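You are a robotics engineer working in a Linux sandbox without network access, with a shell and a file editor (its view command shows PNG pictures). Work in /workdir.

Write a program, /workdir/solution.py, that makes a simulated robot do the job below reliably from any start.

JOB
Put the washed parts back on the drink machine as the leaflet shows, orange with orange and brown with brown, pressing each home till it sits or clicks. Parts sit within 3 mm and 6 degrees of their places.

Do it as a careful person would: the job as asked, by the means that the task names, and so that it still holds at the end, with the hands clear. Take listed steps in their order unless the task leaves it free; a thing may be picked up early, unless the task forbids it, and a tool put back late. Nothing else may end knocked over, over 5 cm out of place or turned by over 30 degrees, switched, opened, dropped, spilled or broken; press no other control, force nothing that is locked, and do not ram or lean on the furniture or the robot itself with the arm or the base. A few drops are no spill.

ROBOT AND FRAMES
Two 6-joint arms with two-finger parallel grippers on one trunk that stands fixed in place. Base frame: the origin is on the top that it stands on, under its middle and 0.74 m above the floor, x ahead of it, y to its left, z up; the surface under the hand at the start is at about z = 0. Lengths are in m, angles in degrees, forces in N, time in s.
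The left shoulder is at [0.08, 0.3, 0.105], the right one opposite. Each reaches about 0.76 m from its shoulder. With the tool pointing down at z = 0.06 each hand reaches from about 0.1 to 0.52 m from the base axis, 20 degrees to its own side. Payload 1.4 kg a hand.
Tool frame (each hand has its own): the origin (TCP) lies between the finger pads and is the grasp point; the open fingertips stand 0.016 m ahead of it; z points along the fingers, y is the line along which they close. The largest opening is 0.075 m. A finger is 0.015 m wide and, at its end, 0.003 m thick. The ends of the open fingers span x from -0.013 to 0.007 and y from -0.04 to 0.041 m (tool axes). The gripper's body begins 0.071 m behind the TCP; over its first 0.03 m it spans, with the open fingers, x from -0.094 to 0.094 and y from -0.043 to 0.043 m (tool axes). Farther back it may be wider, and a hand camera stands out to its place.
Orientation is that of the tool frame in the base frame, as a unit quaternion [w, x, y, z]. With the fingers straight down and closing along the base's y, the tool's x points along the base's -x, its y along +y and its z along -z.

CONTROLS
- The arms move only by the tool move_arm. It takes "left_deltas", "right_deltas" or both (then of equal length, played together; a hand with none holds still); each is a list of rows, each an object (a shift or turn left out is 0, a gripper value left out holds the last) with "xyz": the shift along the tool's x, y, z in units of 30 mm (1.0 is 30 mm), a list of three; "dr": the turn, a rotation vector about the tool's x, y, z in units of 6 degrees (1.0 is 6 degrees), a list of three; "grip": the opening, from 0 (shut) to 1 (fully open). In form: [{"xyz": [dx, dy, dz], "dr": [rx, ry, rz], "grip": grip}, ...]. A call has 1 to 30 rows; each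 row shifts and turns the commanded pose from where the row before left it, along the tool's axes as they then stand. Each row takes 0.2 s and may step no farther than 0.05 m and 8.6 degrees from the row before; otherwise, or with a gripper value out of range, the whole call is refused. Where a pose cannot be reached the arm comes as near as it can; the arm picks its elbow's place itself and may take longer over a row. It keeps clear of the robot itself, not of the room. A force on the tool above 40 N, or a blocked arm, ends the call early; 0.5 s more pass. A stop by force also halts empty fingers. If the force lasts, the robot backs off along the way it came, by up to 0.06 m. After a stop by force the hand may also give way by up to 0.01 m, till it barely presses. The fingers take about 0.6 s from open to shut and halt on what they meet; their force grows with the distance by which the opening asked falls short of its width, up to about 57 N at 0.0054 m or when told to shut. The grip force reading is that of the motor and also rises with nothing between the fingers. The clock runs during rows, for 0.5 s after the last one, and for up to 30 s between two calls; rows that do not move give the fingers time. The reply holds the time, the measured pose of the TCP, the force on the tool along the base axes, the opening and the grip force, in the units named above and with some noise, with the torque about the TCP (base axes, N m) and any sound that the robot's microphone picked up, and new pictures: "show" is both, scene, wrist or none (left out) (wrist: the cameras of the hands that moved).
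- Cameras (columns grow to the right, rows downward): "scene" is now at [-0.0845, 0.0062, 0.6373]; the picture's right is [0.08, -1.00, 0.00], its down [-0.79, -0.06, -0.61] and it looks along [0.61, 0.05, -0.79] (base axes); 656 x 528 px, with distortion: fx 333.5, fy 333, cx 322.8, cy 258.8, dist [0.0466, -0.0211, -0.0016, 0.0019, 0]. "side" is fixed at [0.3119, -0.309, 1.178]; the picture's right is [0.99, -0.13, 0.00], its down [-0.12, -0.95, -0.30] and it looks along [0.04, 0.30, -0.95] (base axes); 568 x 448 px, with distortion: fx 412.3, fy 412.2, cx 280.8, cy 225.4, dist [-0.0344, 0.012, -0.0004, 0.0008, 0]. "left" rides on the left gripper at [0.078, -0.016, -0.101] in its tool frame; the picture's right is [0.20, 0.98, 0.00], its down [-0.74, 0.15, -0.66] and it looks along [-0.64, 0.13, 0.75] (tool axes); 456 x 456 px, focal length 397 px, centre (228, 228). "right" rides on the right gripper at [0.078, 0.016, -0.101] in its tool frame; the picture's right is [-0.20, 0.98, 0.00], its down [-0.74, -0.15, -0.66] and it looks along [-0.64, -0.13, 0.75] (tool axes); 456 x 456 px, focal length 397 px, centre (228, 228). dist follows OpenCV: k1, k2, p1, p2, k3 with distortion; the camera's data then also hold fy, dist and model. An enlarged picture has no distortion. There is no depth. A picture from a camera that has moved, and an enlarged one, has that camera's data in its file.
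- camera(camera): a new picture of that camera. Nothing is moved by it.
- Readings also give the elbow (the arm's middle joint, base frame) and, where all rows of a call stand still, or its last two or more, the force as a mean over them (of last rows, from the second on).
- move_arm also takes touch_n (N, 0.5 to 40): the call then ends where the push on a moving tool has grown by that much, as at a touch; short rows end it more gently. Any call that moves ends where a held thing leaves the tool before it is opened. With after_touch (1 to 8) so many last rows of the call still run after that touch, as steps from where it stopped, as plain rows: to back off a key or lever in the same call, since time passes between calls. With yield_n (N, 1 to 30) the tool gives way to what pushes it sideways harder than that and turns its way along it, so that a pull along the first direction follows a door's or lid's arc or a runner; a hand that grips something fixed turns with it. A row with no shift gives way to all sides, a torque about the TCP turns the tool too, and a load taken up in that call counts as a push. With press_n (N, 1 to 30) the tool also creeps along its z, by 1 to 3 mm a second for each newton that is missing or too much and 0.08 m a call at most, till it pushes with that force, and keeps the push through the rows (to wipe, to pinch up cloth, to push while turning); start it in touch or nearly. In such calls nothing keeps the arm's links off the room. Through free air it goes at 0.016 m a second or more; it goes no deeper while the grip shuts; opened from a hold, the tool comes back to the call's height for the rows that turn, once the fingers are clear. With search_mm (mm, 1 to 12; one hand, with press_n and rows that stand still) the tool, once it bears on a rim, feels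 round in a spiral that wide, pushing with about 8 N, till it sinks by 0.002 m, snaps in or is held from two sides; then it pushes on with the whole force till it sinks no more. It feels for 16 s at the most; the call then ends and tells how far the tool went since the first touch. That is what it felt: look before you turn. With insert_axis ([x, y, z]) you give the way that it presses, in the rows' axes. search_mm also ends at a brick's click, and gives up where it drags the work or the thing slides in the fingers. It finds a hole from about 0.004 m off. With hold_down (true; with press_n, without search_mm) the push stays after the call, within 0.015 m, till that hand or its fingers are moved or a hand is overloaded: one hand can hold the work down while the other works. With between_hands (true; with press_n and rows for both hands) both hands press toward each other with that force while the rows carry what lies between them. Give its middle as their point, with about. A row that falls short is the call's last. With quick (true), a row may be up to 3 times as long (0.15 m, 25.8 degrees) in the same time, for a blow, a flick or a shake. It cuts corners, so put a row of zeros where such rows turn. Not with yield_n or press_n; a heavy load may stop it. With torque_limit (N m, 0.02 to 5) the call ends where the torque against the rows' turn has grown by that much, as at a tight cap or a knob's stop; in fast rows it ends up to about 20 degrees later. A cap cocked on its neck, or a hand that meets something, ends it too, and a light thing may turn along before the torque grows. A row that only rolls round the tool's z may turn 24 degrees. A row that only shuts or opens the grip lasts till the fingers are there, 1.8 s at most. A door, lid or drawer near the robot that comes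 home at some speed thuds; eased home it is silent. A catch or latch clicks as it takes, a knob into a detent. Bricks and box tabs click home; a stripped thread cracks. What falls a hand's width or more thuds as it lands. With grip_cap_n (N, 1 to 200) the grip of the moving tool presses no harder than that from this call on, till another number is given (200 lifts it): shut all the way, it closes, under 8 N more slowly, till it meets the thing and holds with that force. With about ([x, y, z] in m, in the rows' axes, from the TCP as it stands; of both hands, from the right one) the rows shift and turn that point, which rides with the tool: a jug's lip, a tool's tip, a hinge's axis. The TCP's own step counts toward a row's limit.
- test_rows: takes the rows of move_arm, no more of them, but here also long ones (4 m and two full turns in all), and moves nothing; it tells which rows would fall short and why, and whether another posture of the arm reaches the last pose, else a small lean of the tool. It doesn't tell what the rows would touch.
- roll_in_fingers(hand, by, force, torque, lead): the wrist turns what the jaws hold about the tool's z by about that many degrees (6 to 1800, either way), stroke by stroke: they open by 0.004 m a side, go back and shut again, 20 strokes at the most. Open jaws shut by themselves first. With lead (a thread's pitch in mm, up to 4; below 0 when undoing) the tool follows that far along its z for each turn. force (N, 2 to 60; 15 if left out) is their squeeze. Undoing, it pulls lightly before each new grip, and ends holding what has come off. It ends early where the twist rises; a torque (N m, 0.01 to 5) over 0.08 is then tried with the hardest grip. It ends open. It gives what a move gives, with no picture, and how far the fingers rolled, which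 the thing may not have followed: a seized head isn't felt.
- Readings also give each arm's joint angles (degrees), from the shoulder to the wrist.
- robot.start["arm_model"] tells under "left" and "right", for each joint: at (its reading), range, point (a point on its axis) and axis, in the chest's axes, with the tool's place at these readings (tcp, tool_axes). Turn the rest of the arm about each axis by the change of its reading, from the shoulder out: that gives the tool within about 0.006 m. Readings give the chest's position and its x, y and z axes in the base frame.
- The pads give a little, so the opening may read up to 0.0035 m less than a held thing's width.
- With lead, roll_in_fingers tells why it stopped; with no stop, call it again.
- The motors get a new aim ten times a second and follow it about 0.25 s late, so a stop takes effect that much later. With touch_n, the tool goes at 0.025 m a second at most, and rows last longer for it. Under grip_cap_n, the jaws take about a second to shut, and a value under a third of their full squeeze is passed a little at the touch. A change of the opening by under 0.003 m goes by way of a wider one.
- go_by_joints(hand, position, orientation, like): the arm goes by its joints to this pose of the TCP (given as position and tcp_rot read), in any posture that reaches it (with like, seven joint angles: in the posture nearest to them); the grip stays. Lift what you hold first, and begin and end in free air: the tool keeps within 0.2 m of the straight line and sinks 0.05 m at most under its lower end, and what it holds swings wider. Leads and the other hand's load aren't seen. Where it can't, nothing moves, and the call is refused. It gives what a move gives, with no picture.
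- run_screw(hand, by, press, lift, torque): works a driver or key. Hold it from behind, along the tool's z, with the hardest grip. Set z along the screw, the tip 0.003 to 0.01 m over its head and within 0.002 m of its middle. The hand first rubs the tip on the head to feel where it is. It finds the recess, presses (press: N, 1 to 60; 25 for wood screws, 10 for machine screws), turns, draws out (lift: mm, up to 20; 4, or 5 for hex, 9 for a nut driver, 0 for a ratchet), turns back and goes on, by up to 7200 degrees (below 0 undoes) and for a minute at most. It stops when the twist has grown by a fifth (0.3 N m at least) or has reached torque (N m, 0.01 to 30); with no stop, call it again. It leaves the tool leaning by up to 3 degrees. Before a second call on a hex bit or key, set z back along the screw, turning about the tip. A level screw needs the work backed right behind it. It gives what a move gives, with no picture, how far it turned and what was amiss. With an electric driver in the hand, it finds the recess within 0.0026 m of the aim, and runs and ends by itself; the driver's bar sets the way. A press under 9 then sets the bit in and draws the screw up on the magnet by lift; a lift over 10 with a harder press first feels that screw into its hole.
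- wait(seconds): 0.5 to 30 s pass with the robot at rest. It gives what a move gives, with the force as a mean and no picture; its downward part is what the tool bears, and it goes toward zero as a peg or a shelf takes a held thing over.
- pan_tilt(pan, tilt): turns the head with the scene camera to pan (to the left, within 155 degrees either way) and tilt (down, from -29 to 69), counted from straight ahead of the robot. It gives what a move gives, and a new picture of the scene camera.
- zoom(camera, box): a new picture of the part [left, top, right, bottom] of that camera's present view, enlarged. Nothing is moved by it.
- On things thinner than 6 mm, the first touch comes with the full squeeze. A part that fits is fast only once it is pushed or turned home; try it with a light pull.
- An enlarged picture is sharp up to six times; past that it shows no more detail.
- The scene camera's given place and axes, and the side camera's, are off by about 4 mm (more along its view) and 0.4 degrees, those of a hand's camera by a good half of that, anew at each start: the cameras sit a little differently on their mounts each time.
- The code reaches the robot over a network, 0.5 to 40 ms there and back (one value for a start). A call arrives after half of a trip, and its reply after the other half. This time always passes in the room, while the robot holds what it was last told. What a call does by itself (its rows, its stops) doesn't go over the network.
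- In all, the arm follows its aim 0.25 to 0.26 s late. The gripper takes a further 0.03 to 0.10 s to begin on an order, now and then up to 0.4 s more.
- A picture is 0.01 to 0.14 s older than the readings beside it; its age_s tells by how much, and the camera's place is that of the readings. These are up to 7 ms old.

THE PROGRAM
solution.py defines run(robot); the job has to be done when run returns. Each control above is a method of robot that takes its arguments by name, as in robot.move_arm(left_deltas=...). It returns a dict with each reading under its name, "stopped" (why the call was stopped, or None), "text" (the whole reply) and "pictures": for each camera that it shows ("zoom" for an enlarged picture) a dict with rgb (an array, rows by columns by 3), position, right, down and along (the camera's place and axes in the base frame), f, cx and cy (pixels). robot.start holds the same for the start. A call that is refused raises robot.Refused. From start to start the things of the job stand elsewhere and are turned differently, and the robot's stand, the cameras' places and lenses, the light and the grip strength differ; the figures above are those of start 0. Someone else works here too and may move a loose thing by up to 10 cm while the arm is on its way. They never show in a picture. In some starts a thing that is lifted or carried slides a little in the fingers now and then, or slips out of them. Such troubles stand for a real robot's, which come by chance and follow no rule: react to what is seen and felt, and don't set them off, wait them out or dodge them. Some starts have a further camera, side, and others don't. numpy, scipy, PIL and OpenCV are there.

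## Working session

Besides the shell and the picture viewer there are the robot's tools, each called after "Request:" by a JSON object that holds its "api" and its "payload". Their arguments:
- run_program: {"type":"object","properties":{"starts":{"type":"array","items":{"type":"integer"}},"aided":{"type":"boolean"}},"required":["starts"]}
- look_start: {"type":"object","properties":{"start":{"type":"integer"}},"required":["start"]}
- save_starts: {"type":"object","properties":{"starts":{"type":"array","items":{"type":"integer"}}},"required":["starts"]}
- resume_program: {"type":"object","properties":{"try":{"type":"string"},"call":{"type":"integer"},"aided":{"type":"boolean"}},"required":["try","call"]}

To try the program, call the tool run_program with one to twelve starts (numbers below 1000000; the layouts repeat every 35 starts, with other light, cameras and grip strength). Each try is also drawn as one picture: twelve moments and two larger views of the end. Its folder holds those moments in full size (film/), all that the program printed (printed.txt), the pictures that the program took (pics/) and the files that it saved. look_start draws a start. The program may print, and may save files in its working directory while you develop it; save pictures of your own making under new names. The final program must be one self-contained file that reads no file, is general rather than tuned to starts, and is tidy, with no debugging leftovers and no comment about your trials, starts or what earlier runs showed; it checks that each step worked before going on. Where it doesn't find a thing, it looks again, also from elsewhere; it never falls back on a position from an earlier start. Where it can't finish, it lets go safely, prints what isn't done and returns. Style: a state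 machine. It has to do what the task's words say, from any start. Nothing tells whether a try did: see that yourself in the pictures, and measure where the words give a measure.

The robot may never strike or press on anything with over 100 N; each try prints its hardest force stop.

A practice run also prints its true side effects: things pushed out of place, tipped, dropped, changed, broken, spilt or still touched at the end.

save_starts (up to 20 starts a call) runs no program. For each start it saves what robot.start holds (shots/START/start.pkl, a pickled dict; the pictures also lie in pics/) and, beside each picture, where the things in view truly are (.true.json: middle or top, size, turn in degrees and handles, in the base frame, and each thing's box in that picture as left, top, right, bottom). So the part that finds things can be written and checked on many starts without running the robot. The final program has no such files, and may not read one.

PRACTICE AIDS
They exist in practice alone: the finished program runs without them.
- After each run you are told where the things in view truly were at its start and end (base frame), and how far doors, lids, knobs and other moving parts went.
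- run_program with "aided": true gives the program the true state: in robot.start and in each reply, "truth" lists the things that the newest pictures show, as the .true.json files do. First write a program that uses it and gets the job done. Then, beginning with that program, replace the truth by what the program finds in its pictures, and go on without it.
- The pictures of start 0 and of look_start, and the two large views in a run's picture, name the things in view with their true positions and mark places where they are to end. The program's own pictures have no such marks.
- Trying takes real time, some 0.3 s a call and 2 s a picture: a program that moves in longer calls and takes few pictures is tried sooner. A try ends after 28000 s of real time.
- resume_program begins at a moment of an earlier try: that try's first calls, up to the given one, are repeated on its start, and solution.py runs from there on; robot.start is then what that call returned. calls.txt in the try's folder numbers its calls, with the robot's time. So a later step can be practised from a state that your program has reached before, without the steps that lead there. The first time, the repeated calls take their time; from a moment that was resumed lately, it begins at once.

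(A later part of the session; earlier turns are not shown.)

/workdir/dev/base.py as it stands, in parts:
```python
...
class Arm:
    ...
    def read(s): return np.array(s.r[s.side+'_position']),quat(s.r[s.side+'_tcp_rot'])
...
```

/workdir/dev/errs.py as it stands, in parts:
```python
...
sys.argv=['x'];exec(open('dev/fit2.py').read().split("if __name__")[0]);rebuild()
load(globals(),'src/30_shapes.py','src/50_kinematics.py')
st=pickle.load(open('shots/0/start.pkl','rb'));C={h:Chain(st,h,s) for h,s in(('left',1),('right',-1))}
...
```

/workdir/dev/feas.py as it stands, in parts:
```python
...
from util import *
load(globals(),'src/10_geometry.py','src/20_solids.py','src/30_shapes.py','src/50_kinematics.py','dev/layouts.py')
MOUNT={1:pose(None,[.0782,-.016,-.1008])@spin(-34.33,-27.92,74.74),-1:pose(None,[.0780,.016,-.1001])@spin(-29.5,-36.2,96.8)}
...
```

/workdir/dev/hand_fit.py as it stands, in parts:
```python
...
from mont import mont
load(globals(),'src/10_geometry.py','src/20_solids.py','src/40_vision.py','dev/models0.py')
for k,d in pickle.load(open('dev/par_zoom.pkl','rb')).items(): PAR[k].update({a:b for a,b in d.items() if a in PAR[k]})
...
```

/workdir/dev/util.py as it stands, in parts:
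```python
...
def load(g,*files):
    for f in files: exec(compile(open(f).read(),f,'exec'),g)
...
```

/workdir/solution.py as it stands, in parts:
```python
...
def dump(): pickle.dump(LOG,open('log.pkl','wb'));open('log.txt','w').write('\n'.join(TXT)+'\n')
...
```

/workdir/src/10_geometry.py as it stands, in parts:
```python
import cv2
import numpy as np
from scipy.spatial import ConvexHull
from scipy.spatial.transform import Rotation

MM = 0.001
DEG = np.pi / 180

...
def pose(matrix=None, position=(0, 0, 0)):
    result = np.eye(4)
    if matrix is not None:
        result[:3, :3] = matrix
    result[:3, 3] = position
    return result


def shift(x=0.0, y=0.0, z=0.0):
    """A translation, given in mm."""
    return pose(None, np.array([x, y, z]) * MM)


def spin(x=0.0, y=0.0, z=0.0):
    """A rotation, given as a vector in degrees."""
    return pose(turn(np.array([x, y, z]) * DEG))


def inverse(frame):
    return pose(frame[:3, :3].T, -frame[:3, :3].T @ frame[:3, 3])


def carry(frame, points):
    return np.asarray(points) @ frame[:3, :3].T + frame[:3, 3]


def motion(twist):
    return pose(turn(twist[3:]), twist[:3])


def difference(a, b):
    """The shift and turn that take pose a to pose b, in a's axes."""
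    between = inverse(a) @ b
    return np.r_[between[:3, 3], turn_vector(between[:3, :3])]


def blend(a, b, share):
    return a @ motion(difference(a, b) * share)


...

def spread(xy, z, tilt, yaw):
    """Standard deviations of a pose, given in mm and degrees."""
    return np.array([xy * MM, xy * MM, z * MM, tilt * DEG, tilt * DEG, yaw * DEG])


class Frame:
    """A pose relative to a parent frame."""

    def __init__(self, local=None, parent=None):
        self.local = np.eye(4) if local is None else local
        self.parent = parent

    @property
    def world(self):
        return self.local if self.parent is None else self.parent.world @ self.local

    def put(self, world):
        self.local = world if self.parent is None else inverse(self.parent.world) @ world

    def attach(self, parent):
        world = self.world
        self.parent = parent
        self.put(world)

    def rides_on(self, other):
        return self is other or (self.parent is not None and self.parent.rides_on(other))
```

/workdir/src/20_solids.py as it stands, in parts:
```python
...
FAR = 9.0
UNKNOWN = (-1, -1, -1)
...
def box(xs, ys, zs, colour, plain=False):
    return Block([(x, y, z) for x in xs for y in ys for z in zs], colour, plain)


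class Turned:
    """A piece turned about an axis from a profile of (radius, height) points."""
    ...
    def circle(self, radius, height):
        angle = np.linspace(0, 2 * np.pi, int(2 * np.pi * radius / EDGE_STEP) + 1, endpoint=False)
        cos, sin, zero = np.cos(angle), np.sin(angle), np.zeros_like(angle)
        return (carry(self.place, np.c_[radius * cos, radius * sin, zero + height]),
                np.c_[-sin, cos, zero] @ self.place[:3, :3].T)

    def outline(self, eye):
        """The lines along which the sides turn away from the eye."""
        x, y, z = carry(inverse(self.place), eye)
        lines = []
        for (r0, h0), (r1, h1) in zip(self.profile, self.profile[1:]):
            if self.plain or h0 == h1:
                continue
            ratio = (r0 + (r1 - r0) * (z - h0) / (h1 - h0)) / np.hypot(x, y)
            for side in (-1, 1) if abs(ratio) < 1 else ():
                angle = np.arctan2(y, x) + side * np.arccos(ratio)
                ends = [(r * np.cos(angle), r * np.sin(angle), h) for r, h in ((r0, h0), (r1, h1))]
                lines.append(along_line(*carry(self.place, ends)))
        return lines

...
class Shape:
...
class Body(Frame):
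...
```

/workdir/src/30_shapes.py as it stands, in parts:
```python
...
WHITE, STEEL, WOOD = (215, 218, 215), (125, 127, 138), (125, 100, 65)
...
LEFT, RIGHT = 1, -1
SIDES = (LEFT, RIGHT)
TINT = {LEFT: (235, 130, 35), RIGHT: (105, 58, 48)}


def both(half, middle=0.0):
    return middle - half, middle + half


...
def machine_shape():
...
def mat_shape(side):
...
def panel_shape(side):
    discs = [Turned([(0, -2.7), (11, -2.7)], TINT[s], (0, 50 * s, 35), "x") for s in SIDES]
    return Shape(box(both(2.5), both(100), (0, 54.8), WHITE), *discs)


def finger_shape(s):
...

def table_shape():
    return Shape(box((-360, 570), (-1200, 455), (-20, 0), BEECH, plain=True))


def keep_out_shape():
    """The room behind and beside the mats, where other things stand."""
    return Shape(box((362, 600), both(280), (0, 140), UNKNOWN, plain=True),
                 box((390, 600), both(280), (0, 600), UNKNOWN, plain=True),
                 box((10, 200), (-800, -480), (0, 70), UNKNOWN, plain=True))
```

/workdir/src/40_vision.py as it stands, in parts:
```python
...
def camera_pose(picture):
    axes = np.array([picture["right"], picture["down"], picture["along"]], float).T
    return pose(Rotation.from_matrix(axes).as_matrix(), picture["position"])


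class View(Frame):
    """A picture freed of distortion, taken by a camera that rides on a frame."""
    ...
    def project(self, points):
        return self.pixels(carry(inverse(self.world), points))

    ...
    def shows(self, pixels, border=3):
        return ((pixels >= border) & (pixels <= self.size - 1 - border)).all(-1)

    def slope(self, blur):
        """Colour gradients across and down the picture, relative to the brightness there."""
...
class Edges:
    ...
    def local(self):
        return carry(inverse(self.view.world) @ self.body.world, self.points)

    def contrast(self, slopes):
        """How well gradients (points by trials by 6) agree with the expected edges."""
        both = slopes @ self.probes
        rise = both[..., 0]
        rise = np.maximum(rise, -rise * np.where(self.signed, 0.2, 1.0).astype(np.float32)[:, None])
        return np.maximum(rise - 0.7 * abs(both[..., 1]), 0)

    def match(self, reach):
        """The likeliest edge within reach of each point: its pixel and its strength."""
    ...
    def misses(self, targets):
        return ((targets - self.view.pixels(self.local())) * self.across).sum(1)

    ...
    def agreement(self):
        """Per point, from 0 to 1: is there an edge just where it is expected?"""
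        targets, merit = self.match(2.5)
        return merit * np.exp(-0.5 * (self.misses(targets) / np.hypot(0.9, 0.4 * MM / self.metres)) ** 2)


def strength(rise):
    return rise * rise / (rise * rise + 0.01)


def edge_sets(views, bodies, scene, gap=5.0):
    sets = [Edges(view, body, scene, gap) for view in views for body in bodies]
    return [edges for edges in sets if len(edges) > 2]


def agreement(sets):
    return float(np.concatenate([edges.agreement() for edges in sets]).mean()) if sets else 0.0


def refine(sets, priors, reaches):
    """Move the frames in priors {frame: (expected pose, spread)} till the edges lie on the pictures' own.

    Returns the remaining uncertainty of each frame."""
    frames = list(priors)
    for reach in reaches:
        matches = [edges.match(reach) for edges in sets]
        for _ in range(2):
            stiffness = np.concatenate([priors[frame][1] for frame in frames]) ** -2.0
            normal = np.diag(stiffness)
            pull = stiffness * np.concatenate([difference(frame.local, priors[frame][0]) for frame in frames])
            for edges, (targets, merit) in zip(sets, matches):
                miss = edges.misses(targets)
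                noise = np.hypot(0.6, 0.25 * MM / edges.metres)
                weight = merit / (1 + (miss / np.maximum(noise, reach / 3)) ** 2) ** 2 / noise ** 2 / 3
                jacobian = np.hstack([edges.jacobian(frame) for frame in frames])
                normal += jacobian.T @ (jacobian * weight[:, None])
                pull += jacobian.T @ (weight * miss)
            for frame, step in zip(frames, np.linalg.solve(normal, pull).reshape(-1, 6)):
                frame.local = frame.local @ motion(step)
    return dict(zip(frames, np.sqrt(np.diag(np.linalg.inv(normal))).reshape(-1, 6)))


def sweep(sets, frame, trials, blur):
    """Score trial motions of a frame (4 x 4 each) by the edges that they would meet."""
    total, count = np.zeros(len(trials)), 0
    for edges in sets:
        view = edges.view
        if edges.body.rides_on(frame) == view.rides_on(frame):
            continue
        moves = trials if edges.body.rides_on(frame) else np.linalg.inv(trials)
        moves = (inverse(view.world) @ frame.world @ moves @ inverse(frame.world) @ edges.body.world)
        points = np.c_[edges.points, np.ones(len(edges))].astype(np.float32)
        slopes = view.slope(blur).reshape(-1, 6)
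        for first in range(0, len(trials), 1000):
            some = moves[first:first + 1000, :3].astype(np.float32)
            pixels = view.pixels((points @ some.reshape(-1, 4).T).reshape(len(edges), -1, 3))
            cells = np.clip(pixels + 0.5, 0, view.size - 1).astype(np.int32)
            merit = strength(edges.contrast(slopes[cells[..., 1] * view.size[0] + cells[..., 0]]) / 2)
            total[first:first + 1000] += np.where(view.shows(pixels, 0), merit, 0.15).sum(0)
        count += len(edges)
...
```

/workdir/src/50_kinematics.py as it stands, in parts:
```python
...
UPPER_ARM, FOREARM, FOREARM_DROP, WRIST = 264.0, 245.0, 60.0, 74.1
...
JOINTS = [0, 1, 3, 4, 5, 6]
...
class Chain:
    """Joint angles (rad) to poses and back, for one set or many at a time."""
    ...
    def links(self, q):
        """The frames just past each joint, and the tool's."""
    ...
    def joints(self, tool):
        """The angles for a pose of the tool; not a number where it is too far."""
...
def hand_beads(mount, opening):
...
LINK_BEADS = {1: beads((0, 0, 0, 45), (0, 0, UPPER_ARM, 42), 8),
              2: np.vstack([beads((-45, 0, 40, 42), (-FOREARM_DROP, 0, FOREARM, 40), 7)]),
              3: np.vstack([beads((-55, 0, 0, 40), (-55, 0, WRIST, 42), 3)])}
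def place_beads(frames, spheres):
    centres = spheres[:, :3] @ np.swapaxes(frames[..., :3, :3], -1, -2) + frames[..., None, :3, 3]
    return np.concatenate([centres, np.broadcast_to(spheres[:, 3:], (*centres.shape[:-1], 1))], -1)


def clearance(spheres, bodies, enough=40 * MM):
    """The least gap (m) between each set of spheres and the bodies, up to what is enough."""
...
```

```bash
cd /workdir && mkdir -p old && cp -r src old/src1 && python3 - <<'E'
import re
p='src/10_geometry.py';s=open(p).read()
s=s.replace('''import cv2
import numpy as np
from scipy.spatial import ConvexHull
''','''import cv2
import numpy as np
from scipy.linalg import block_diag
from scipy.ndimage import maximum_filter
from scipy.sparse.csgraph import dijkstra
from scipy.spatial import ConvexHull
''')
s=s.replace('''def spread(xy, z, tilt, yaw):
    """Standard deviations of a pose, given in mm and degrees."""
    return np.array([xy * MM, xy * MM, z * MM, tilt * DEG, tilt * DEG, yaw * DEG])
''','''def spread(x, y, z, roll, pitch, yaw):
    """The covariance of a pose, from its standard deviations in mm and degrees."""
    return np.diag(np.array([x * MM, y * MM, z * MM, roll * DEG, pitch * DEG, yaw * DEG]) ** 2)
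''')
open(p,'w').write(s)
p='src/40_vision.py';s=open(p).read()
i=s.index('def refine(')
s=s[:i]+'''def refine(sets, priors, reaches):
    """Move the frames in priors {frame: (expected pose, covariance)} till the edges lie on the pictures' own.

    Returns the covariance that remains for each frame."""
    frames = list(priors)
    stiffness = np.linalg.inv(block_diag(*(priors[frame][1] for frame in frames)))
    for reach in reaches:
        matches = [edges.match(reach) for edges in sets]
        for _ in range(2):
            normal = stiffness.copy()
            pull = stiffness @ np.concatenate([difference(frame.local, priors[frame][0]) for frame in frames])
            for edges, (targets, merit) in zip(sets, matches):
                miss = edges.misses(targets)
                noise = np.hypot(0.6, 0.25 * MM / edges.metres)
                weight = merit / (1 + (miss / np.maximum(noise, reach / 3)) ** 2) ** 2 / noise ** 2 / 3
                jacobian = np.hstack([edges.jacobian(frame) for frame in frames])
                normal += jacobian.T @ (jacobian * weight[:, None])
                pull += jacobian.T @ (weight * miss)
            for frame, step in zip(frames, np.linalg.solve(normal, pull).reshape(-1, 6)):
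                frame.local = frame.local @ motion(step)
    left = np.linalg.inv(normal)
    return {frame: left[6 * i:6 * i + 6, 6 * i:6 * i + 6] for i, frame in enumerate(frames)}


def lattice(x=None, y=None, z=None, roll=None, pitch=None, yaw=None):
    """All motions on a grid: a (limit, step) for each shift (mm) and turn (degrees) that varies."""
    axes = [np.arange(-int(r[0] / r[1]), int(r[0] / r[1]) + 1) * r[1] if r else [0.0]
            for r in (x, y, z, roll, pitch, yaw)]
    twists = np.stack(np.meshgrid(*axes, indexing="ij"), -1)
    moves = np.tile(np.eye(4), (*twists.shape[:-1], 1, 1))
    turned = Rotation.from_rotvec(twists[..., 3:].reshape(-1, 3) * DEG).as_matrix()
    moves[..., :3, :3] = turned.reshape(*twists.shape[:-1], 3, 3)
    moves[..., :3, 3] = twists[..., :3] * MM
    return moves


def sweep(sets, frame, grid, blur):
    """The motions of a frame, out of a grid, that meet more edges than their neighbours; the best first."""
    trials = grid.reshape(-1, 4, 4)
    total = np.zeros(len(trials))
    for edges in sets:
        view = edges.view
        if edges.body.rides_on(frame) == view.rides_on(frame):
            continue
        moves = trials if edges.body.rides_on(frame) else np.linalg.inv(trials)
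        moves = (inverse(view.world) @ frame.world @ moves @ inverse(frame.world) @ edges.body.world)
        points = np.c_[edges.points, np.ones(len(edges))].astype(np.float32)
        slopes = view.slope(blur).reshape(-1, 6)
        for first in range(0, len(trials), 1000):
            some = moves[first:first + 1000, :3].astype(np.float32)
            pixels = view.pixels((points @ some.reshape(-1, 4).T).reshape(len(edges), -1, 3))
            cells = np.clip(pixels + 0.5, 0, view.size - 1).astype(np.int32)
            merit = strength(edges.contrast(slopes[cells[..., 1] * view.size[0] + cells[..., 0]]) / 2)
            total[first:first + 1000] += np.where(view.shows(pixels, 0), merit, 0.15).sum(0)
    peaks = np.flatnonzero(total == maximum_filter(total.reshape(grid.shape[:-2]), 3).ravel())
    return trials[peaks[np.argsort(-total[peaks])]]


def settle_on(views, bodies, scene, priors, frame, moves, gap=7.0):
    """Refine from each of some motions of a frame, and keep the outcome that agrees best."""
    before = {each: each.local for each in priors}
    outcomes = []
    for move in moves:
        for each in priors:
            each.local = before[each] @ move if each is frame else before[each]
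        sets = edge_sets(views, bodies, scene, gap)
        refine(sets, priors, (9, 7, 5, 3))
        outcomes.append((agreement(sets), {each: each.local for each in priors}))
    score, best = max(outcomes, key=lambda outcome: outcome[0])
    for each in priors:
        each.local = best[each]
    return score
'''
open(p,'w').write(s)
p='src/30_shapes.py';s=open(p).read()
s=s.replace('''def table_shape():''','''def palm_shape():
    return Shape(box((-94, 8), both(44), (-97, -71), UNKNOWN, plain=True), post(32, (-200, -97), (-44, 0, 0)))


def post(radius, heights, at=(0, 0, 0)):
    low, high = heights
    return Turned([(0, low), (radius, low), (radius, high), (0, high)], UNKNOWN, at, plain=True)


def trunk_shape():
    """The robot's mast and the feet of its arms."""
    return Shape(post(52, (0, 50)), post(30, (50, 500), (-15, 0, 0)), *(post(45, (0, 140), (60, 300 * s, 0)) for s in SIDES))


def table_shape():''')
open(p,'w').write(s)
E
cat > src/60_arm.py <<'E'


# --------------------------------------------------------------------------
# An arm: where it truly is, and how to bring it to a pose despite its friction
# --------------------------------------------------------------------------

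NAMES = {LEFT: "left", RIGHT: "right"}
FRICTION = np.array([0.65, 0.6, 0.8, 0.9, 1.0, 0.7]) * DEG
SHAKE = FRICTION * [1, 1, -1, -1, 1, 1]
WIDEST = 75.0


class Trouble(Exception):
    """A step did not work."""


class Offsets:
    """How far the true joint angles lie from the readings: a Gaussian process fed by the hand's pictures."""

    MEMORY = 50

    def __init__(self):
        self.places, self.values, self.noises = np.zeros((0, 6)), np.zeros((0, 6)), np.zeros((0, 6, 6))
        self.inverse, self.weights = np.zeros((0, 0)), np.zeros((0, 6))

    def kernel(self, q, ages):
        far = ((q[..., None, :] - self.places) ** 2).sum(-1) / DEG ** 2 / 2
        apart = abs(ages - np.arange(len(self.places), 0, -1))
        return (9 + np.exp(-far / 50 ** 2) + 0.06 * np.exp(-far / 12 ** 2 - apart / 5)) * DEG ** 2

    def learn(self, q, value, noise):
        self.places, self.values, self.noises = (
            np.concatenate([old, [new]])[-self.MEMORY:]
            for old, new in ((self.places, q), (self.values, value), (self.noises, noise)))
        among = self.kernel(self.places, np.arange(len(self.places), 0, -1)[:, None])
        self.inverse = np.linalg.inv(np.kron(among, np.eye(6)) + block_diag(*self.noises))
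        self.weights = (self.inverse @ self.values.ravel()).reshape(-1, 6)

    def at(self, q):
        return self.kernel(q, 1) @ self.weights

    def doubt(self, q):
        tie = np.kron(self.kernel(q, 0), np.eye(6))
        return 10.06 * DEG ** 2 * np.eye(6) - tie @ self.inverse @ tie.T


class Arm:
    def __init__(self, robot, side):
        self.robot, self.side, self.name = robot, side, NAMES[side]
        self.chain = Chain(robot.start, self.name, side)
        self.offsets = Offsets()
        self.hand = Body("hand", palm_shape())
        self.eye = Frame(None, self.hand)
        self.fingers = [Body("finger", finger_shape(s), parent=self.hand) for s in SIDES]
        self.limbs = {link: Body("arm", Shape(post(45, spheres[[0, -1], 2] / MM + [-40, 40], (spheres[-1, 0] / MM, 0, 0))))
                      for link, spheres in LINK_BEADS.items()}
        self.held = None
        self.note(robot.start)
        self.command = self.chain.tool(self.read)
        self.eye.local = inverse(self.command) @ camera_pose(robot.start["pictures"][self.name])

    @property
    def bodies(self):
        return [self.hand, *self.fingers, *self.limbs.values()]

    def note(self, reply):
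        """Take in new readings; the position is read more finely than the angles."""
        self.reply = reply
        q = np.array(reply[self.name + "_joint angles"])[JOINTS] * DEG
        rest = carry(inverse(self.chain.tool(q)), reply[self.name + "_position"])
        self.read = q + np.linalg.pinv(self.chain.jacobian(q)[:3]) @ rest
        self.width = reply[self.name + "_width"] / MM
        for s, finger in zip(SIDES, self.fingers):
            finger.local = shift(y=s * self.width / 2)
        self.reckon()

    def reckon(self):
        self.q = self.read + self.offsets.at(self.read)
        frames = self.chain.links(self.q)
        self.hand.local = frames[-1]
        for link, limb in self.limbs.items():
            limb.local = frames[link]

    def doubt(self):
        jacobian = self.chain.jacobian(self.q)
        return jacobian @ self.offsets.doubt(self.read) @ jacobian.T

    def learn(self, covariance):
        """The hand has been put where a picture shows it."""
        back = np.linalg.inv(self.chain.jacobian(self.q))
        noise = back @ (covariance + spread(0.15, 0.15, 0.15, 0.05, 0.05, 0.05)) @ back.T
        self.offsets.learn(self.read, self.chain.joints(self.hand.local) - self.read, noise)
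        self.reckon()

    def reading(self, q):
        """What the joints read when they truly stand at q."""
        return q - self.offsets.at(q - self.offsets.at(q))

    def line(self, goal, start=None):
        """True joint angles along the straight way of the hand to a pose."""
        start = self.hand.world if start is None else start
        return self.chain.joints(np.array([blend(start, goal, share) for share in np.linspace(0, 1, 9)]))

    def paced(self, path, pace):
        """Readings along a path of true angles, a row apart, each led by the friction that it meets."""
        if np.isnan(path).any():
            raise Trouble("the pose is out of reach")
        fine = np.vstack([np.linspace(a, b, int(abs(b - a).max() / DEG) + 2)[1:] for a, b in zip(path, path[1:])])
        fine = self.reading(np.vstack([path[:1], fine]))
        tools = self.chain.tool(fine)
        steps = np.array([difference(a, b) for a, b in zip(tools, tools[1:])])
        cost = np.maximum(np.linalg.norm(steps[:, :3], axis=1) / MM, np.linalg.norm(steps[:, 3:], axis=1) / DEG * 5)
        spent = np.r_[0, np.cumsum(cost + 1e-9)]
        marks = np.linspace(0, spent[-1], int(spent[-1] / pace) + 2)
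        rows = np.array([np.interp(marks, spent, joint) for joint in fine.T]).T
        ahead = rows[np.minimum(np.arange(1, len(rows)) + 1, len(rows) - 1)] - rows[np.maximum(np.arange(len(rows) - 1) - 2, 0)]
        return list(rows[1:] + FRICTION * np.tanh(ahead / (0.2 * DEG)))

    def send(self, readings, opening=None, **options):
        """Command a row for each set of readings. Returns why the arm stopped short, if it did."""
        rows = []
        for tool in self.chain.tool(np.array(readings)):
            step = difference(self.command, tool)
            count = int(max(np.linalg.norm(step[:3]) / (48 * MM), np.linalg.norm(step[3:]) / (8.4 * DEG))) + 1
            for left in range(count, 0, -1):
                step = difference(self.command, tool) / left
                self.command = self.command @ motion(step)
                rows.append({"xyz": list(step[:3] / (30 * MM)), "dr": list(step[3:] / (6 * DEG))})
        if opening is not None:
            rows[0]["grip"] = min(opening / WIDEST, 1.0)
        for first in range(0, len(rows), 30):
            if self.call(rows[first:first + 30], **options):
                break
        return self.reply["stopped"]

    def call(self, rows, **options):
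        self.note(self.robot.move_arm(**{self.name + "_deltas": rows}, **options))
        if self.reply["stopped"] or "press_n" in options:
            self.command = self.chain.tool(self.read)
        return self.reply["stopped"]

    def travel(self, path, pace=30, exact=False, **options):
        """Follow a path. To be exact, end with a dying shake that frees the joints from their friction."""
        rows, goal = self.paced(path, pace), self.reading(path[-1])
        rows += rows[-1:] * (1 if exact else 2)
        if exact:
            rows += [goal + (-1) ** i * size * SHAKE for i, size in enumerate(np.linspace(1.5, 0.5, 8)) for _ in range(2)]
        stopped = self.send([*rows, goal], **options)
        if exact and not stopped:
            self.command = blend(self.command, self.chain.tool(self.read), 0.8)
        return stopped

    def glide(self, goal, pace=12, **options):
        return self.travel(self.line(goal), pace, **options)

    def grip(self, opening):
        self.call([{"grip": min(opening / WIDEST, 1.0)}, {}])

    def picture(self):
        return View(self.robot.camera(camera=self.name)["pictures"][self.name], self.eye)
E
cat > src/70_planning.py <<'E'


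# --------------------------------------------------------------------------
# Planning: postures and ways that keep clear of things
# --------------------------------------------------------------------------

LEVERS = np.array([0.4, 0.4, 0.35, 0.25, 0.2, 0.12])
MARGIN = 25 * MM


def outline_beads(shape, count=60):
    """Points that outline a shape, as spheres of no size."""
    points = np.vstack([line[0] for line in shape.lines] + [piece.core() for piece in shape.turned])
    chosen, far = [], np.full(len(points), FAR)
    for _ in range(count):
        chosen.append(points[far.argmax()])
        far = np.minimum(far, np.linalg.norm(points - chosen[-1], axis=1))
    return np.c_[chosen, np.zeros(count)]


class Room:
    """The gaps between an arm, with its fingers so far open and perhaps a load, and some bodies."""

    def __init__(self, arm, bodies, opening, load=None):
        self.arm, self.bodies = arm, bodies
        self.hand = hand_beads(arm.eye.local, opening * MM)
        self.bulk = self.hand[self.hand[:, 3] > 10 * MM]
        if load is not None:
            spheres = place_beads(load.local, outline_beads(load.shape))
            self.hand, self.bulk = np.vstack([self.hand, spheres]), np.vstack([self.bulk, spheres])

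    def leeway(self, q):
        return self.arm.chain.leeway(self.arm.reading(q))

    def gaps(self, q):
        frames = self.arm.chain.links(q)
        spheres = [place_beads(frames[-1], self.hand)] + [place_beads(frames[i], LINK_BEADS[i]) for i in (2, 3)]
        own = carry_each(np.linalg.inv(frames[1]) @ frames[-1], self.bulk[:, :3])
        own[..., 2] -= np.clip(own[..., 2], 0, UPPER_ARM * MM)
        own = (np.linalg.norm(own, axis=-1) - self.bulk[:, 3] - 45 * MM).min(-1)
        return np.minimum(clearance(np.concatenate(spheres, -2), self.bodies), own)

    def rate(self, poses):
        """How comfortably the hand takes each pose: under 0 not at all, and 1 with room to spare."""
        q = self.arm.chain.joints(poses)
        merit = (self.leeway(q) - 2) / 15
        able = merit > 0
        if able.any():
            merit[able] = np.minimum(merit[able], np.log2(np.maximum(self.gaps(q[able]) / MM, 0.5)) / 4)
        return merit

    def route(self, goal):
        """A path of joint angles to a posture, clear by a margin that shrinks toward tight ends."""
        ends = np.array([self.arm.q, goal])
        slack, leeway = self.gaps(ends) - 1.5 * MM, min(self.leeway(ends).min() - 1, 4)

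        def fits(q):
            near = np.linalg.norm((q[:, None] - ends) * LEVERS, axis=-1)
            return (self.gaps(q) > np.minimum((slack + 0.2 * near).min(1), MARGIN)) & (self.leeway(q) > leeway)

        def passable(a, b):
            return fits(np.linspace(a, b, int(np.linalg.norm((a - b) * LEVERS) / (9 * MM)) + 3)).all()

        if passable(*ends):
            return ends
        random, nodes, known = np.random.default_rng(0), ends, {(0, 1): False}
        for reach in (0.05, 0.1, 0.03, 0.15, 0.08, 0.2):
            share = np.clip(random.uniform(-0.4, 1.4, (120, 1)), 0, 1)
            drawn = ends[0] + share * (ends[1] - ends[0]) + random.normal(size=(120, 6)) * reach * [2, 3, 3, 4, 3, 3]
            nodes = np.vstack([nodes, drawn[fits(drawn)][:40]])
            lengths = np.triu(np.linalg.norm((nodes[:, None] - nodes) * LEVERS, axis=-1) + 0.03, 1)
            for _ in range(150):
                for edge in (edge for edge, free in known.items() if not free):
                    lengths[edge] = 0
                before = dijkstra(lengths, False, 1, return_predecessors=True)[1]
                if before[0] < 0:
                    break
                way = [0]
                while way[-1] != 1:
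                    way.append(before[way[-1]])
                edges = (tuple(sorted(pair)) for pair in zip(way, way[1:]))
                if all(known.get(edge) or known.setdefault(edge, passable(*nodes[list(edge)])) for edge in edges):
                    return nodes[way]
        raise Trouble("no free way was found")
E
python3 - <<'E'
p='/workdir/src/10_geometry.py';s=open(p).read()
s=s.replace('''def motion(twist):''','''def carry_each(frames, points):
    return points @ np.swapaxes(frames[..., :3, :3], -1, -2) + frames[..., None, :3, 3]


def motion(twist):''')
open(p,'w').write(s)
p='/workdir/src/50_kinematics.py';s=open(p).read()
s=s.replace('''    centres = spheres[:, :3] @ np.swapaxes(frames[..., :3, :3], -1, -2) + frames[..., None, :3, 3]
''','''    centres = carry_each(frames, spheres[:, :3])
''')
open(p,'w').write(s)
p='/workdir/src/20_solids.py';s=open(p).read()
s=s.replace('''    def outline(self, eye):''','''    def core(self):
        heights = self.profile[:, 1]
        return carry(self.place, np.linspace(heights.min(), heights.max(), 20)[:, None] * [0, 0, 1])

    def outline(self, eye):''')
open(p,'w').write(s)
E
```

```text
(no output)
```

```bash
cd /workdir && python3 - <<'E'
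p='/workdir/src/10_geometry.py';s=open(p).read()
s=s.replace('''class Frame:''','''def seen_from(frame, covariance):
    """The covariance of a pose, for another pose that is fixed to it."""
    back = inverse(frame)
    adjoint = block_diag(back[:3, :3], back[:3, :3])
    adjoint[:3, 3:] = np.cross(back[:3, 3], back[:3, :3].T).T
    return adjoint @ covariance @ adjoint.T


class Frame:''')
open(p,'w').write(s)
E
cat > src/35_parts.py <<'E'


# --------------------------------------------------------------------------
# The parts: where each lies, where it belongs, and how it is held
# --------------------------------------------------------------------------

PAD = shift(-3, 0, 7)
TIPS = np.array([(6, 0, 16), (-8, 0, 16), (-31, 0, -13)]) * MM


def holds(xs, lows, pitches, ys=(0,), yaws=(0,), rolls=(0,)):
    """Poses of the hand on a part: the pads at x and y, the fingertips as low as given, the hand leaning."""
    result = []
    for x, y, low, yaw, pitch, roll in product(xs, ys, lows, yaws, pitches, rolls):
        hand = spin(z=yaw) @ spin(y=180 - pitch)
        hand[:3, 3] = np.array([x, y, low]) * MM - [*carry(hand, PAD[:3, 3])[:2], carry(hand, TIPS)[:, 2].min()]
        result.append(spin(x=roll) @ hand)
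    return np.array(result)


@dataclass
class Kind:
    name: str
    shape: object           # builds the shape for a side
    sides: tuple            # the mats that have one
    stand: tuple            # its usual place on the left mat; the right one is a mirror image
    home: tuple             # its place on the machine, likewise
    depth: float            # how far it goes in after first touching
    width: float            # between the fingers
    holds: np.ndarray
    turns: int = 1          # how many turns about the upright look alike
    way: tuple = (0, 0, -1)
    home_yaw: float = 0.0


ROUND = 24
KINDS = [
    Kind("pan", pan_shape, (LEFT,), (140, -8, 8), (-11.2, 0, 8), 105, 2.4,
         holds([-46.3], [4.5], range(0, 31, 10), range(-60, 61, 20), (90, -90)), 2, (1, 0, 0)),
    Kind("grille", grille_shape, (RIGHT,), (140, 22, 8), (-11.2, 0, 18.2), 8, 2.8,
         holds((-28, -14, 0), [6], range(0, 56, 5)), 2),
    Kind("nozzle", nozzle_shape, SIDES, (-140, 57, 9), (0, 50, 104), 20.6, 26.6,
         holds([0], [22.5], range(0, 46, 5)), ROUND),
    Kind("funnel", funnel_shape, SIDES, (-140, -10, 9), (0, 50, 127), 9, 53.8,
         holds([0], [22], range(0, 46, 5)), ROUND),
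    Kind("trap", trap_shape, SIDES, (-135, -93, 8), (0, 50, 159), 5, 53.8,
         holds([0], [6], range(0, 46, 5)), ROUND),
    Kind("canister", canister_shape, SIDES, (0, 0, 8), (87, 50, 172), 6.3, 56,
         holds([10], (45, 58), range(10, 61, 5))),
    Kind("auger", auger_shape, SIDES, (0, -73, 23), (78, 50, 195.3), 137, 14,
         holds((-20, -5, 10), [-5], range(10, 51, 10), rolls=(-15, 0, 15)), 1, (1, 0, 0)),
    Kind("chute", chute_shape, SIDES, (-138, 130, 8), (21.5, 50, 178.4), 38.5, 40.8,
         holds((-15, -7), (10, 22), range(0, 61, 5))),
    Kind("lid", lid_shape, SIDES, (5, 97, 8), (101.7, 50, 247), 5, 13.8,
         holds((-14, 0), [10], range(10, 66, 5)), 2),
    Kind("panel", panel_shape, (RIGHT,), (25, -113, 8), (-38.2, 0, 124.6), 35.4, 5,
         holds(range(-75, 76, 25), (20, 35), range(-40, 41, 5)), 1, home_yaw=-90),
]


class Part(Body):
    def __init__(self, kind, side, mat):
        mirror = np.array([1, side, 1])
        super().__init__(kind.name, kind.shape(side), shift(*kind.stand * mirror), mat)
        self.kind, self.side = kind, side
        self.home = shift(*kind.home * mirror) @ spin(z=kind.home_yaw)
        self.title = f"{NAMES[side]} {kind.name}" if len(kind.sides) > 1 else kind.name
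E
python3 - <<'E'
p='/workdir/src/10_geometry.py';s=open(p).read()
s=s.replace('import cv2\n','from dataclasses import dataclass\nfrom itertools import product\n\nimport cv2\n',1)
open(p,'w').write(s)
p='/workdir/src/60_arm.py';s=open(p).read()
s=s.replace('NAMES = {LEFT: "left", RIGHT: "right"}\n','')
open(p,'w').write(s)
p='/workdir/src/30_shapes.py';s=open(p).read()
s=s.replace('SIDES = (LEFT, RIGHT)\n','SIDES = (LEFT, RIGHT)\nNAMES = {LEFT: "left", RIGHT: "right"}\n')
s=s.replace('''    discs = [Turned([(0, -2.7), (11, -2.7)], TINT[s], (0, 50 * s, 35), "x") for s in SIDES]
    return Shape(box(both(2.5), both(100), (0, 54.8), WHITE), *discs)''','''    discs = [Turned([(0, -2.7), (11, -2.7)], TINT[s], (-50 * s, 0, 35), "y") for s in SIDES]
    return Shape(box(both(100), both(2.5), (0, 54.8), WHITE), *discs)''')
open(p,'w').write(s)
E
cat > src/80_bench.py <<'E'


# --------------------------------------------------------------------------
# The bench: all that is known of where things are, and how it is found out
# --------------------------------------------------------------------------

def lying(xy, yaw):
    return spread(xy, xy, 0.05, 0.02, 0.02, yaw)


class Bench:
    def __init__(self, robot):
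        self.robot = robot
        self.arms = {side: Arm(robot, side) for side in SIDES}
        self.machine = Body("machine", machine_shape(), shift(300))
        self.table = Body("table", table_shape(), None, self.machine)
        self.fixtures = [self.table, Body("others", keep_out_shape(), None, self.machine), Body("trunk", trunk_shape())]
        self.mats = {side: Body("mat", mat_shape(side)) for side in SIDES}
        self.parts = [Part(kind, side, self.mats[side]) for kind in KINDS for side in kind.sides]
        self.head, self.overview = Frame(), None

    @property
    def things(self):
        return [self.machine, *self.mats.values(), *self.parts]

    @property
    def scene(self):
        return [self.table, *self.things, *(body for arm in self.arms.values() for body in arm.bodies)]

    def obstacles(self, arm, *but):
        return [body for body in self.fixtures + self.things + self.arms[-arm.side].bodies
                if not body.rides_on(arm.hand) and body not in but]

    def zoom(self, point, factor):
        """An enlarged picture from the head, around a point."""
        half = self.overview.size / factor / 2
        middle = np.clip(self.overview.project(point), half, self.overview.size - half)
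        reply = self.robot.zoom(camera="scene", box=[float(v) for v in (*middle - half, *middle + half)])
        picture = reply["pictures"]["zoom"]
        return View(picture, self.head, inverse(self.head_as_told) @ camera_pose(picture))

    def survey(self):
        """Find the machine and the two mats with the head's camera."""
        picture = self.robot.pan_tilt(pan=0, tilt=52)["pictures"]["scene"]
        self.head.local = self.head_as_told = camera_pose(picture)
        self.overview = View(picture, self.head)
        scene = [self.table]
        for frame in (self.machine, *self.mats.values()):
            if frame is not self.machine:
                frame.local = self.machine.local @ shift(110, 275 * (1 if frame is self.mats[LEFT] else -1))
            bodies = [body for body in self.things if body.rides_on(frame)]
            scene += bodies
            grid = lattice((130, 5), (160 if frame is self.machine else 80, 5), yaw=(12, 3))
            moves = sweep(edge_sets([self.overview], bodies, scene, 8), frame, grid, 1.3)
            settle_on([self.overview], bodies, scene, {frame: (frame.local, lying(200, 20))}, frame, moves[:4])
        views = [self.zoom(frame.middle, 3) for frame in (self.machine, *self.mats.values())]
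        priors = {frame: (frame.local, lying(10, 3)) for frame in (self.machine, *self.mats.values())}
        priors[self.head] = (self.head.local, spread(4, 4, 6, 0.4, 0.4, 0.4))
        for reaches in ((12, 8, 5), (5, 4, 3)):
            sets = edge_sets(views, self.things, self.scene, 10)
            refine(sets, priors, reaches)
        return views, sets

    def look(self, arm, subject=None):
        """Find the hand among the things that its camera shows, and with it the part that it is busy with."""
        view, hand = arm.picture(), arm.hand
        doubt = 4 * arm.doubt() + spread(1, 1, 1, 0.3, 0.3, 0.3)
        priors = {hand: (hand.local, doubt)}
        marks = [body for body in self.things if not body.rides_on(hand)]
        sigma = np.sqrt(np.diag(seen_from(arm.eye.local, doubt)))
        swing = min(1.5 * (sigma[3:5].max() + sigma[:2].max() / 0.2) / DEG, 13)
        grid = lattice(roll=(swing, 0.5), pitch=(swing, 0.5), yaw=(min(1.5 * sigma[5] / DEG, 6), 1.5))
        moves = sweep(edge_sets([view], marks, self.scene, 10), hand, arm.eye.local @ grid @ inverse(arm.eye.local), 2.5)
        settle_on([view], marks, self.scene, priors, hand, moves[:6 if swing > 6 else 2])
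        priors.update({mat: (mat.local, lying(0.5, 0.2)) for mat in self.mats.values()})
        if subject is not None and subject.parent is hand:
            priors[subject] = (subject.local, seen_from(inverse(PAD) @ subject.local, spread(2, 0.7, 2, 1, 3, 1)))
        elif subject is not None:
            priors[subject] = (subject.local, lying(3, 4))
        sets = edge_sets([view], self.things, self.scene, 5)
        left = refine(sets, priors, (7, 5, 3, 3))
        self.seen = sets
        score = agreement([edges for edges in sets if edges.body in marks])
        if score > 0.4:
            arm.learn(left[hand])
        else:
            arm.reckon()
        return score

    def find_fingers(self, arm):
        """Find how the hand's camera sits on its mount, from the fingers in its picture."""
        view = arm.picture()
        priors = {arm.eye: (arm.eye.local, spread(2, 2, 2, 0.3, 0.3, 0.3))}
        for reaches in ((9, 6, 4), (4, 3)):
            self.seen = edge_sets([view], arm.fingers, arm.fingers)
            refine(self.seen, priors, reaches)
        return agreement(self.seen)
E
cat > dev/hook.py <<'E'


# ===================== development harness (not part of the final file) =====================
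import pickle, time as _time, traceback, base64, zlib, os
np.set_printoptions(precision=2, suppress=True, linewidth=200)
U6 = np.array([1e3] * 3 + [1 / DEG] * 3)
_LOG = open('log.txt', 'w'); _CALLS = []; _N = [0]; _SNAPS = {}; _T0 = _time.time(); _PICS = [True]
def say(*a):
    print('[%d %.0fs]' % (_N[0], _time.time() - _T0), *a, file=_LOG, flush=True)
def six(T): return difference(np.eye(4), T) * U6
class Proxy:
    def __init__(s, robot): s._r = robot; s.start = robot.start; s.Refused = robot.Refused; _CALLS.append(('start', {}, s._strip(robot.start))); s.truth = {}; s._truth(robot.start)
    def _strip(s, r): return {**r, 'pictures': {c: {k: v for k, v in p.items() if k != 'rgb'} for c, p in r.get('pictures', {}).items()}}
    def _truth(s, r): s.last_truth = r.get('truth') or getattr(s, 'last_truth', None)
    def __getattr__(s, name):
        def f(**kw):
            r = getattr(s._r, name)(**kw); _N[0] += 1; _CALLS.append((name, kw, s._strip(r))); s._truth(r)
            h = 'left' if 'left_deltas' in kw else 'right' if 'right_deltas' in kw else kw.get('hand')
            if h:
                known = ('time', 'left_', 'right_', 'chest', 'head', 'left joints', 'right joints')
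                extra = [l for l in r['text'].split('\n') if l and not l.startswith(known)]
                say('   .', h[0], len(kw.get(h + '_deltas', [])), {k: v for k, v in kw.items() if 'deltas' not in k} or '', 't', r['time'], 'F', r[h + '_force'], 'w %.1f/%.0f' % (r[h + '_width'] * 1e3, r[h + '_finger_force']), *extra)
            return r
        return f
def overlay(view, sets, k=1):
    im = np.clip(255 * (view.rgb / 255) ** 0.75, 0, 255).astype(np.uint8)
    if k != 1: im = cv2.resize(im, None, fx=k, fy=k, interpolation=cv2.INTER_CUBIC)
    im = np.ascontiguousarray(im)
    for e in sets:
        if e.view is view:
            for (u, v), s in zip((view.pixels(e.local()) + .5) * k - .5, e.agreement()):
                cv2.circle(im, (int(u * 8), int(v * 8)), 7, (0, 255, 0) if s > .4 else (255, 0, 255), -1, cv2.LINE_AA, 3)
    return im
def draw(sets, tag=''):
    views = list({id(e.view): e.view for e in sets}.values())
    for i, v in enumerate(views):
        im = overlay(v, sets, 1.5 if v.size[0] < 500 else 1)
        if v.size[0] < 500: im = np.ascontiguousarray(im[::-1, ::-1])
        cv2.imwrite('v%03d%s%s.jpg' % (_N[0], 'abcdefgh'[i] if len(views) > 1 else '', tag), im[..., ::-1], [cv2.IMWRITE_JPEG_QUALITY, 88])
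def per_body(sets):
    d = {}
    for e in sets: d.setdefault(getattr(e.body, 'title', e.body.name).replace('left ', 'L').replace('right ', 'R'), []).append(e.agreement())
    return ' '.join('%s:%.2f/%d' % (k, np.concatenate(v).mean(), sum(map(len, v))) for k, v in d.items())
def frames_of(b): return [b.machine, b.head, *b.mats.values(), *b.parts, *(f for a in b.arms.values() for f in (a.hand, a.eye))]
def plain(o): return {k: v for k, v in vars(o).items() if isinstance(v, (np.ndarray, int, float, str, bool, type(None))) and k not in ('parent', 'held')}
def snapshot(b, **more):
    F = frames_of(b)
    _SNAPS[_N[0]] = pickle.dumps(dict(frames=[(plain(f), F.index(f.parent) if f.parent in F else None) for f in F], bench=plain(b), ov=plain(b.overview) | {'rgb': None},
        arms={s: (plain(a), plain(a.offsets), F.index(a.held) if a.held else None) for s, a in b.arms.items()}, more=more))
def restore(b, blob):
    d = pickle.loads(blob); F = frames_of(b)
    for f, (v, p) in zip(F, d['frames']): vars(f).update({k: x for k, x in v.items() if k != 'home'}); f.parent = None if p is None else F[p]
    vars(b).update(d['bench']); b.overview = View.__new__(View); vars(b.overview).update(d['ov']); b.overview.parent = b.head
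    for s, (v, o, h) in d['arms'].items(): a = b.arms[s]; vars(a).update(v); vars(a.offsets).update(o); a.held = None if h is None else F[h]; a.note(b.robot.start)
    return d['more']
_look = Bench.look
def look(b, arm, subject=None, *a, **k):
    h0 = arm.hand.world; s0 = None if subject is None else subject.local; t = _time.time(); r = _look(b, arm, subject, *a, **k)
    say('  look', arm.name[0], r if not isinstance(r, float) else round(r, 2), 'hand moved', (difference(h0, arm.hand.world) * U6).round(1), 'delta', ((arm.q - arm.read) / DEG).round(2),
        *(('subj', (difference(s0, subject.local) * U6).round(1)) if subject else ()), '%.1fs' % (_time.time() - t), '\n        ', per_body(b.seen))
    if _PICS[0]: draw(b.seen)
    return r
Bench.look = look
def finish():
    pickle.dump(dict(calls=_CALLS, snaps=_SNAPS), open('calls.pkl', 'wb')); say('END')
_run = globals().get('run')
def run(robot):
    try: (globals().get('test') or _run)(Proxy(robot))
    except Exception: say(traceback.format_exc()); print(traceback.format_exc()[-600:])
    finally: finish()
E
cat > build.py <<'E'
"""build.py [final] [test.py] [RUN_DIR:CALL]  -> solution.py"""
import sys, glob, pickle, base64, zlib
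args = sys.argv[1:]
text = ''.join(open(f).read() for f in sorted(glob.glob('/workdir/src/*.py')))
if 'final' not in args:
    text += open('/workdir/dev/hook.py').read()
    for a in args:
        if ':' in a:
            d, n = a.split(':'); snaps = pickle.load(open(glob.glob('/workdir/runs/%s*/calls.pkl' % d)[0], 'rb'))['snaps']
            text += '\nSNAP = zlib.decompress(base64.b64decode(%r)); _N[0] = %d\n' % (base64.b64encode(zlib.compress(snaps[int(n)])), int(n))
        elif '=' in a: text += '\n' + a + '\n'
        else: text += '\n' + open(a).read()
open('/workdir/solution.py', 'w').write(text)
compile(text, 'solution.py', 'exec'); print(text.count('\n'), 'lines')
E
cat > dev/t1.py <<'E'
def hand_at(x,y,z,yaw=0,pitch=0): return shift(x,y,z)@spin(z=yaw)@spin(y=180-pitch)
def rest(s): return hand_at(150,470*s,190,50*s,15)
def go(b,arm,T,opening=None,**kw):
    t=_time.time();room=Room(arm,b.obstacles(arm),opening or arm.width,arm.held);path=room.route(arm.chain.joints(T));say('route',len(path),'%.1fs'%(_time.time()-t));r=arm.travel(path,**kw)
    say(' err',(difference(T,arm.hand.world)*U6).round(1));return r
def begin(robot):
    b=Bench(robot)
    for s,a in b.arms.items():
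        up=shift(-40,0,60)@a.hand.world@spin(y=-12)
        a.travel(np.vstack([a.line(up),a.chain.joints(rest(s))]),40)
    views,sets=b.survey();draw(sets);say(per_body(sets),[six(f.local).round(1) for f in(b.machine,*b.mats.values())],difference(b.head_as_told,b.head.local)*U6)
    for s,a in b.arms.items():
        e=a.eye.local;say('fingers',b.find_fingers(a),difference(e,a.eye.local)*U6);draw(b.seen)
        go(b,a,b.machine.world@hand_at(-10,190*s,230,-10*s,25),exact=True);b.look(a)
        go(b,a,b.mats[s].world@hand_at(-110,0,150,0,10));b.look(a)
        go(b,a,rest(s))
    return b
def test(robot):
    b=begin(robot);snapshot(b);a=b.arms[LEFT];rng=np.random.default_rng(0)
    T=b.machine.world@hand_at(0,50,175,-30,25)
    go(b,a,shift(z=30)@T);b.look(a)
    for i in range(8):
        a.glide(shift(*rng.uniform(-25,25,2),30)@T@spin(*rng.uniform(-5,5,3)))
        a.glide(T,exact=i%2==0);say('exact' if i%2==0 else 'comp',' err',(difference(T,a.hand.world)*U6).round(1));b.look(a)
E
python3 build.py dev/t1.py
```

```text
1284 lines
```

Request:
{"api": "run_program", "payload": {"starts": [3]}}

```text
start 3: the program ran to its end; ended at 100 s after 45 calls; force stops 0; side effects: none; picture: runs/009_start3/film.png
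truly, at the start (base frame, m): mixing funnel middle [0.26, 0.288, 0.028], turned -90.0 degrees; steam trap middle [0.265, 0.205, 0.016], turned -90.0 degrees; auger middle [0.4, 0.225, 0.023], turned -90.0 degrees; mixing funnel middle [0.26, -0.227, 0.028], turned -96.0 degrees; steam trap middle [0.274, -0.145, 0.016], turned -96.0 degrees; auger middle [0.406, -0.179, 0.023], turned -96.0 degrees; drip pan middle [0.54, 0.29, 0.017], turned -90.0 degrees; drip grille middle [0.535, -0.289, 0.019], turned -96.0 degrees; front panel middle [0.435, -0.142, 0.036], turned -6.0 degrees; outlet nozzle middle [0.26, 0.355, 0.025], turned -90.0 degrees; orange canister middle [0.4, 0.298, 0.048], turned -90.0 degrees; powder chute middle [0.262, 0.428, 0.03], turned -90.0 degrees; canister lid middle [0.405, 0.395, 0.019], turned -90.0 degrees; outlet nozzle middle [0.253, -0.294, 0.025], turned -96.0 degrees; cocoa canister middle [0.398, -0.252, 0.048], turned -96.0 degrees; powder chute middle [0.247, -0.367, 0.03], turned -96.0 degrees
truly, at the end (base frame, m): mixing funnel middle [0.26, 0.288, 0.028], turned -90.0 degrees; steam trap middle [0.265, 0.205, 0.016], turned -90.0 degrees; auger middle [0.4, 0.225, 0.023], turned -90.0 degrees; mixing funnel middle [0.26, -0.227, 0.028], turned -96.0 degrees; steam trap middle [0.274, -0.145, 0.016], turned -96.0 degrees; auger middle [0.406, -0.179, 0.023], turned -96.0 degrees; drip pan middle [0.54, 0.29, 0.017], turned -90.0 degrees; drip grille middle [0.535, -0.289, 0.019], turned -96.0 degrees; front panel middle [0.435, -0.142, 0.036], turned -6.0 degrees; outlet nozzle middle [0.26, 0.355, 0.025], turned -90.0 degrees; orange canister middle [0.4, 0.298, 0.048], turned -90.0 degrees; powder chute middle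 [0.262, 0.428, 0.03], turned -90.0 degrees; canister lid middle [0.405, 0.395, 0.019], turned -90.0 degrees; outlet nozzle middle [0.253, -0.294, 0.025], turned -96.0 degrees; cocoa canister middle [0.398, -0.252, 0.048], turned -96.0 degrees; powder chute middle [0.247, -0.367, 0.03], turned -96.0 degrees
```

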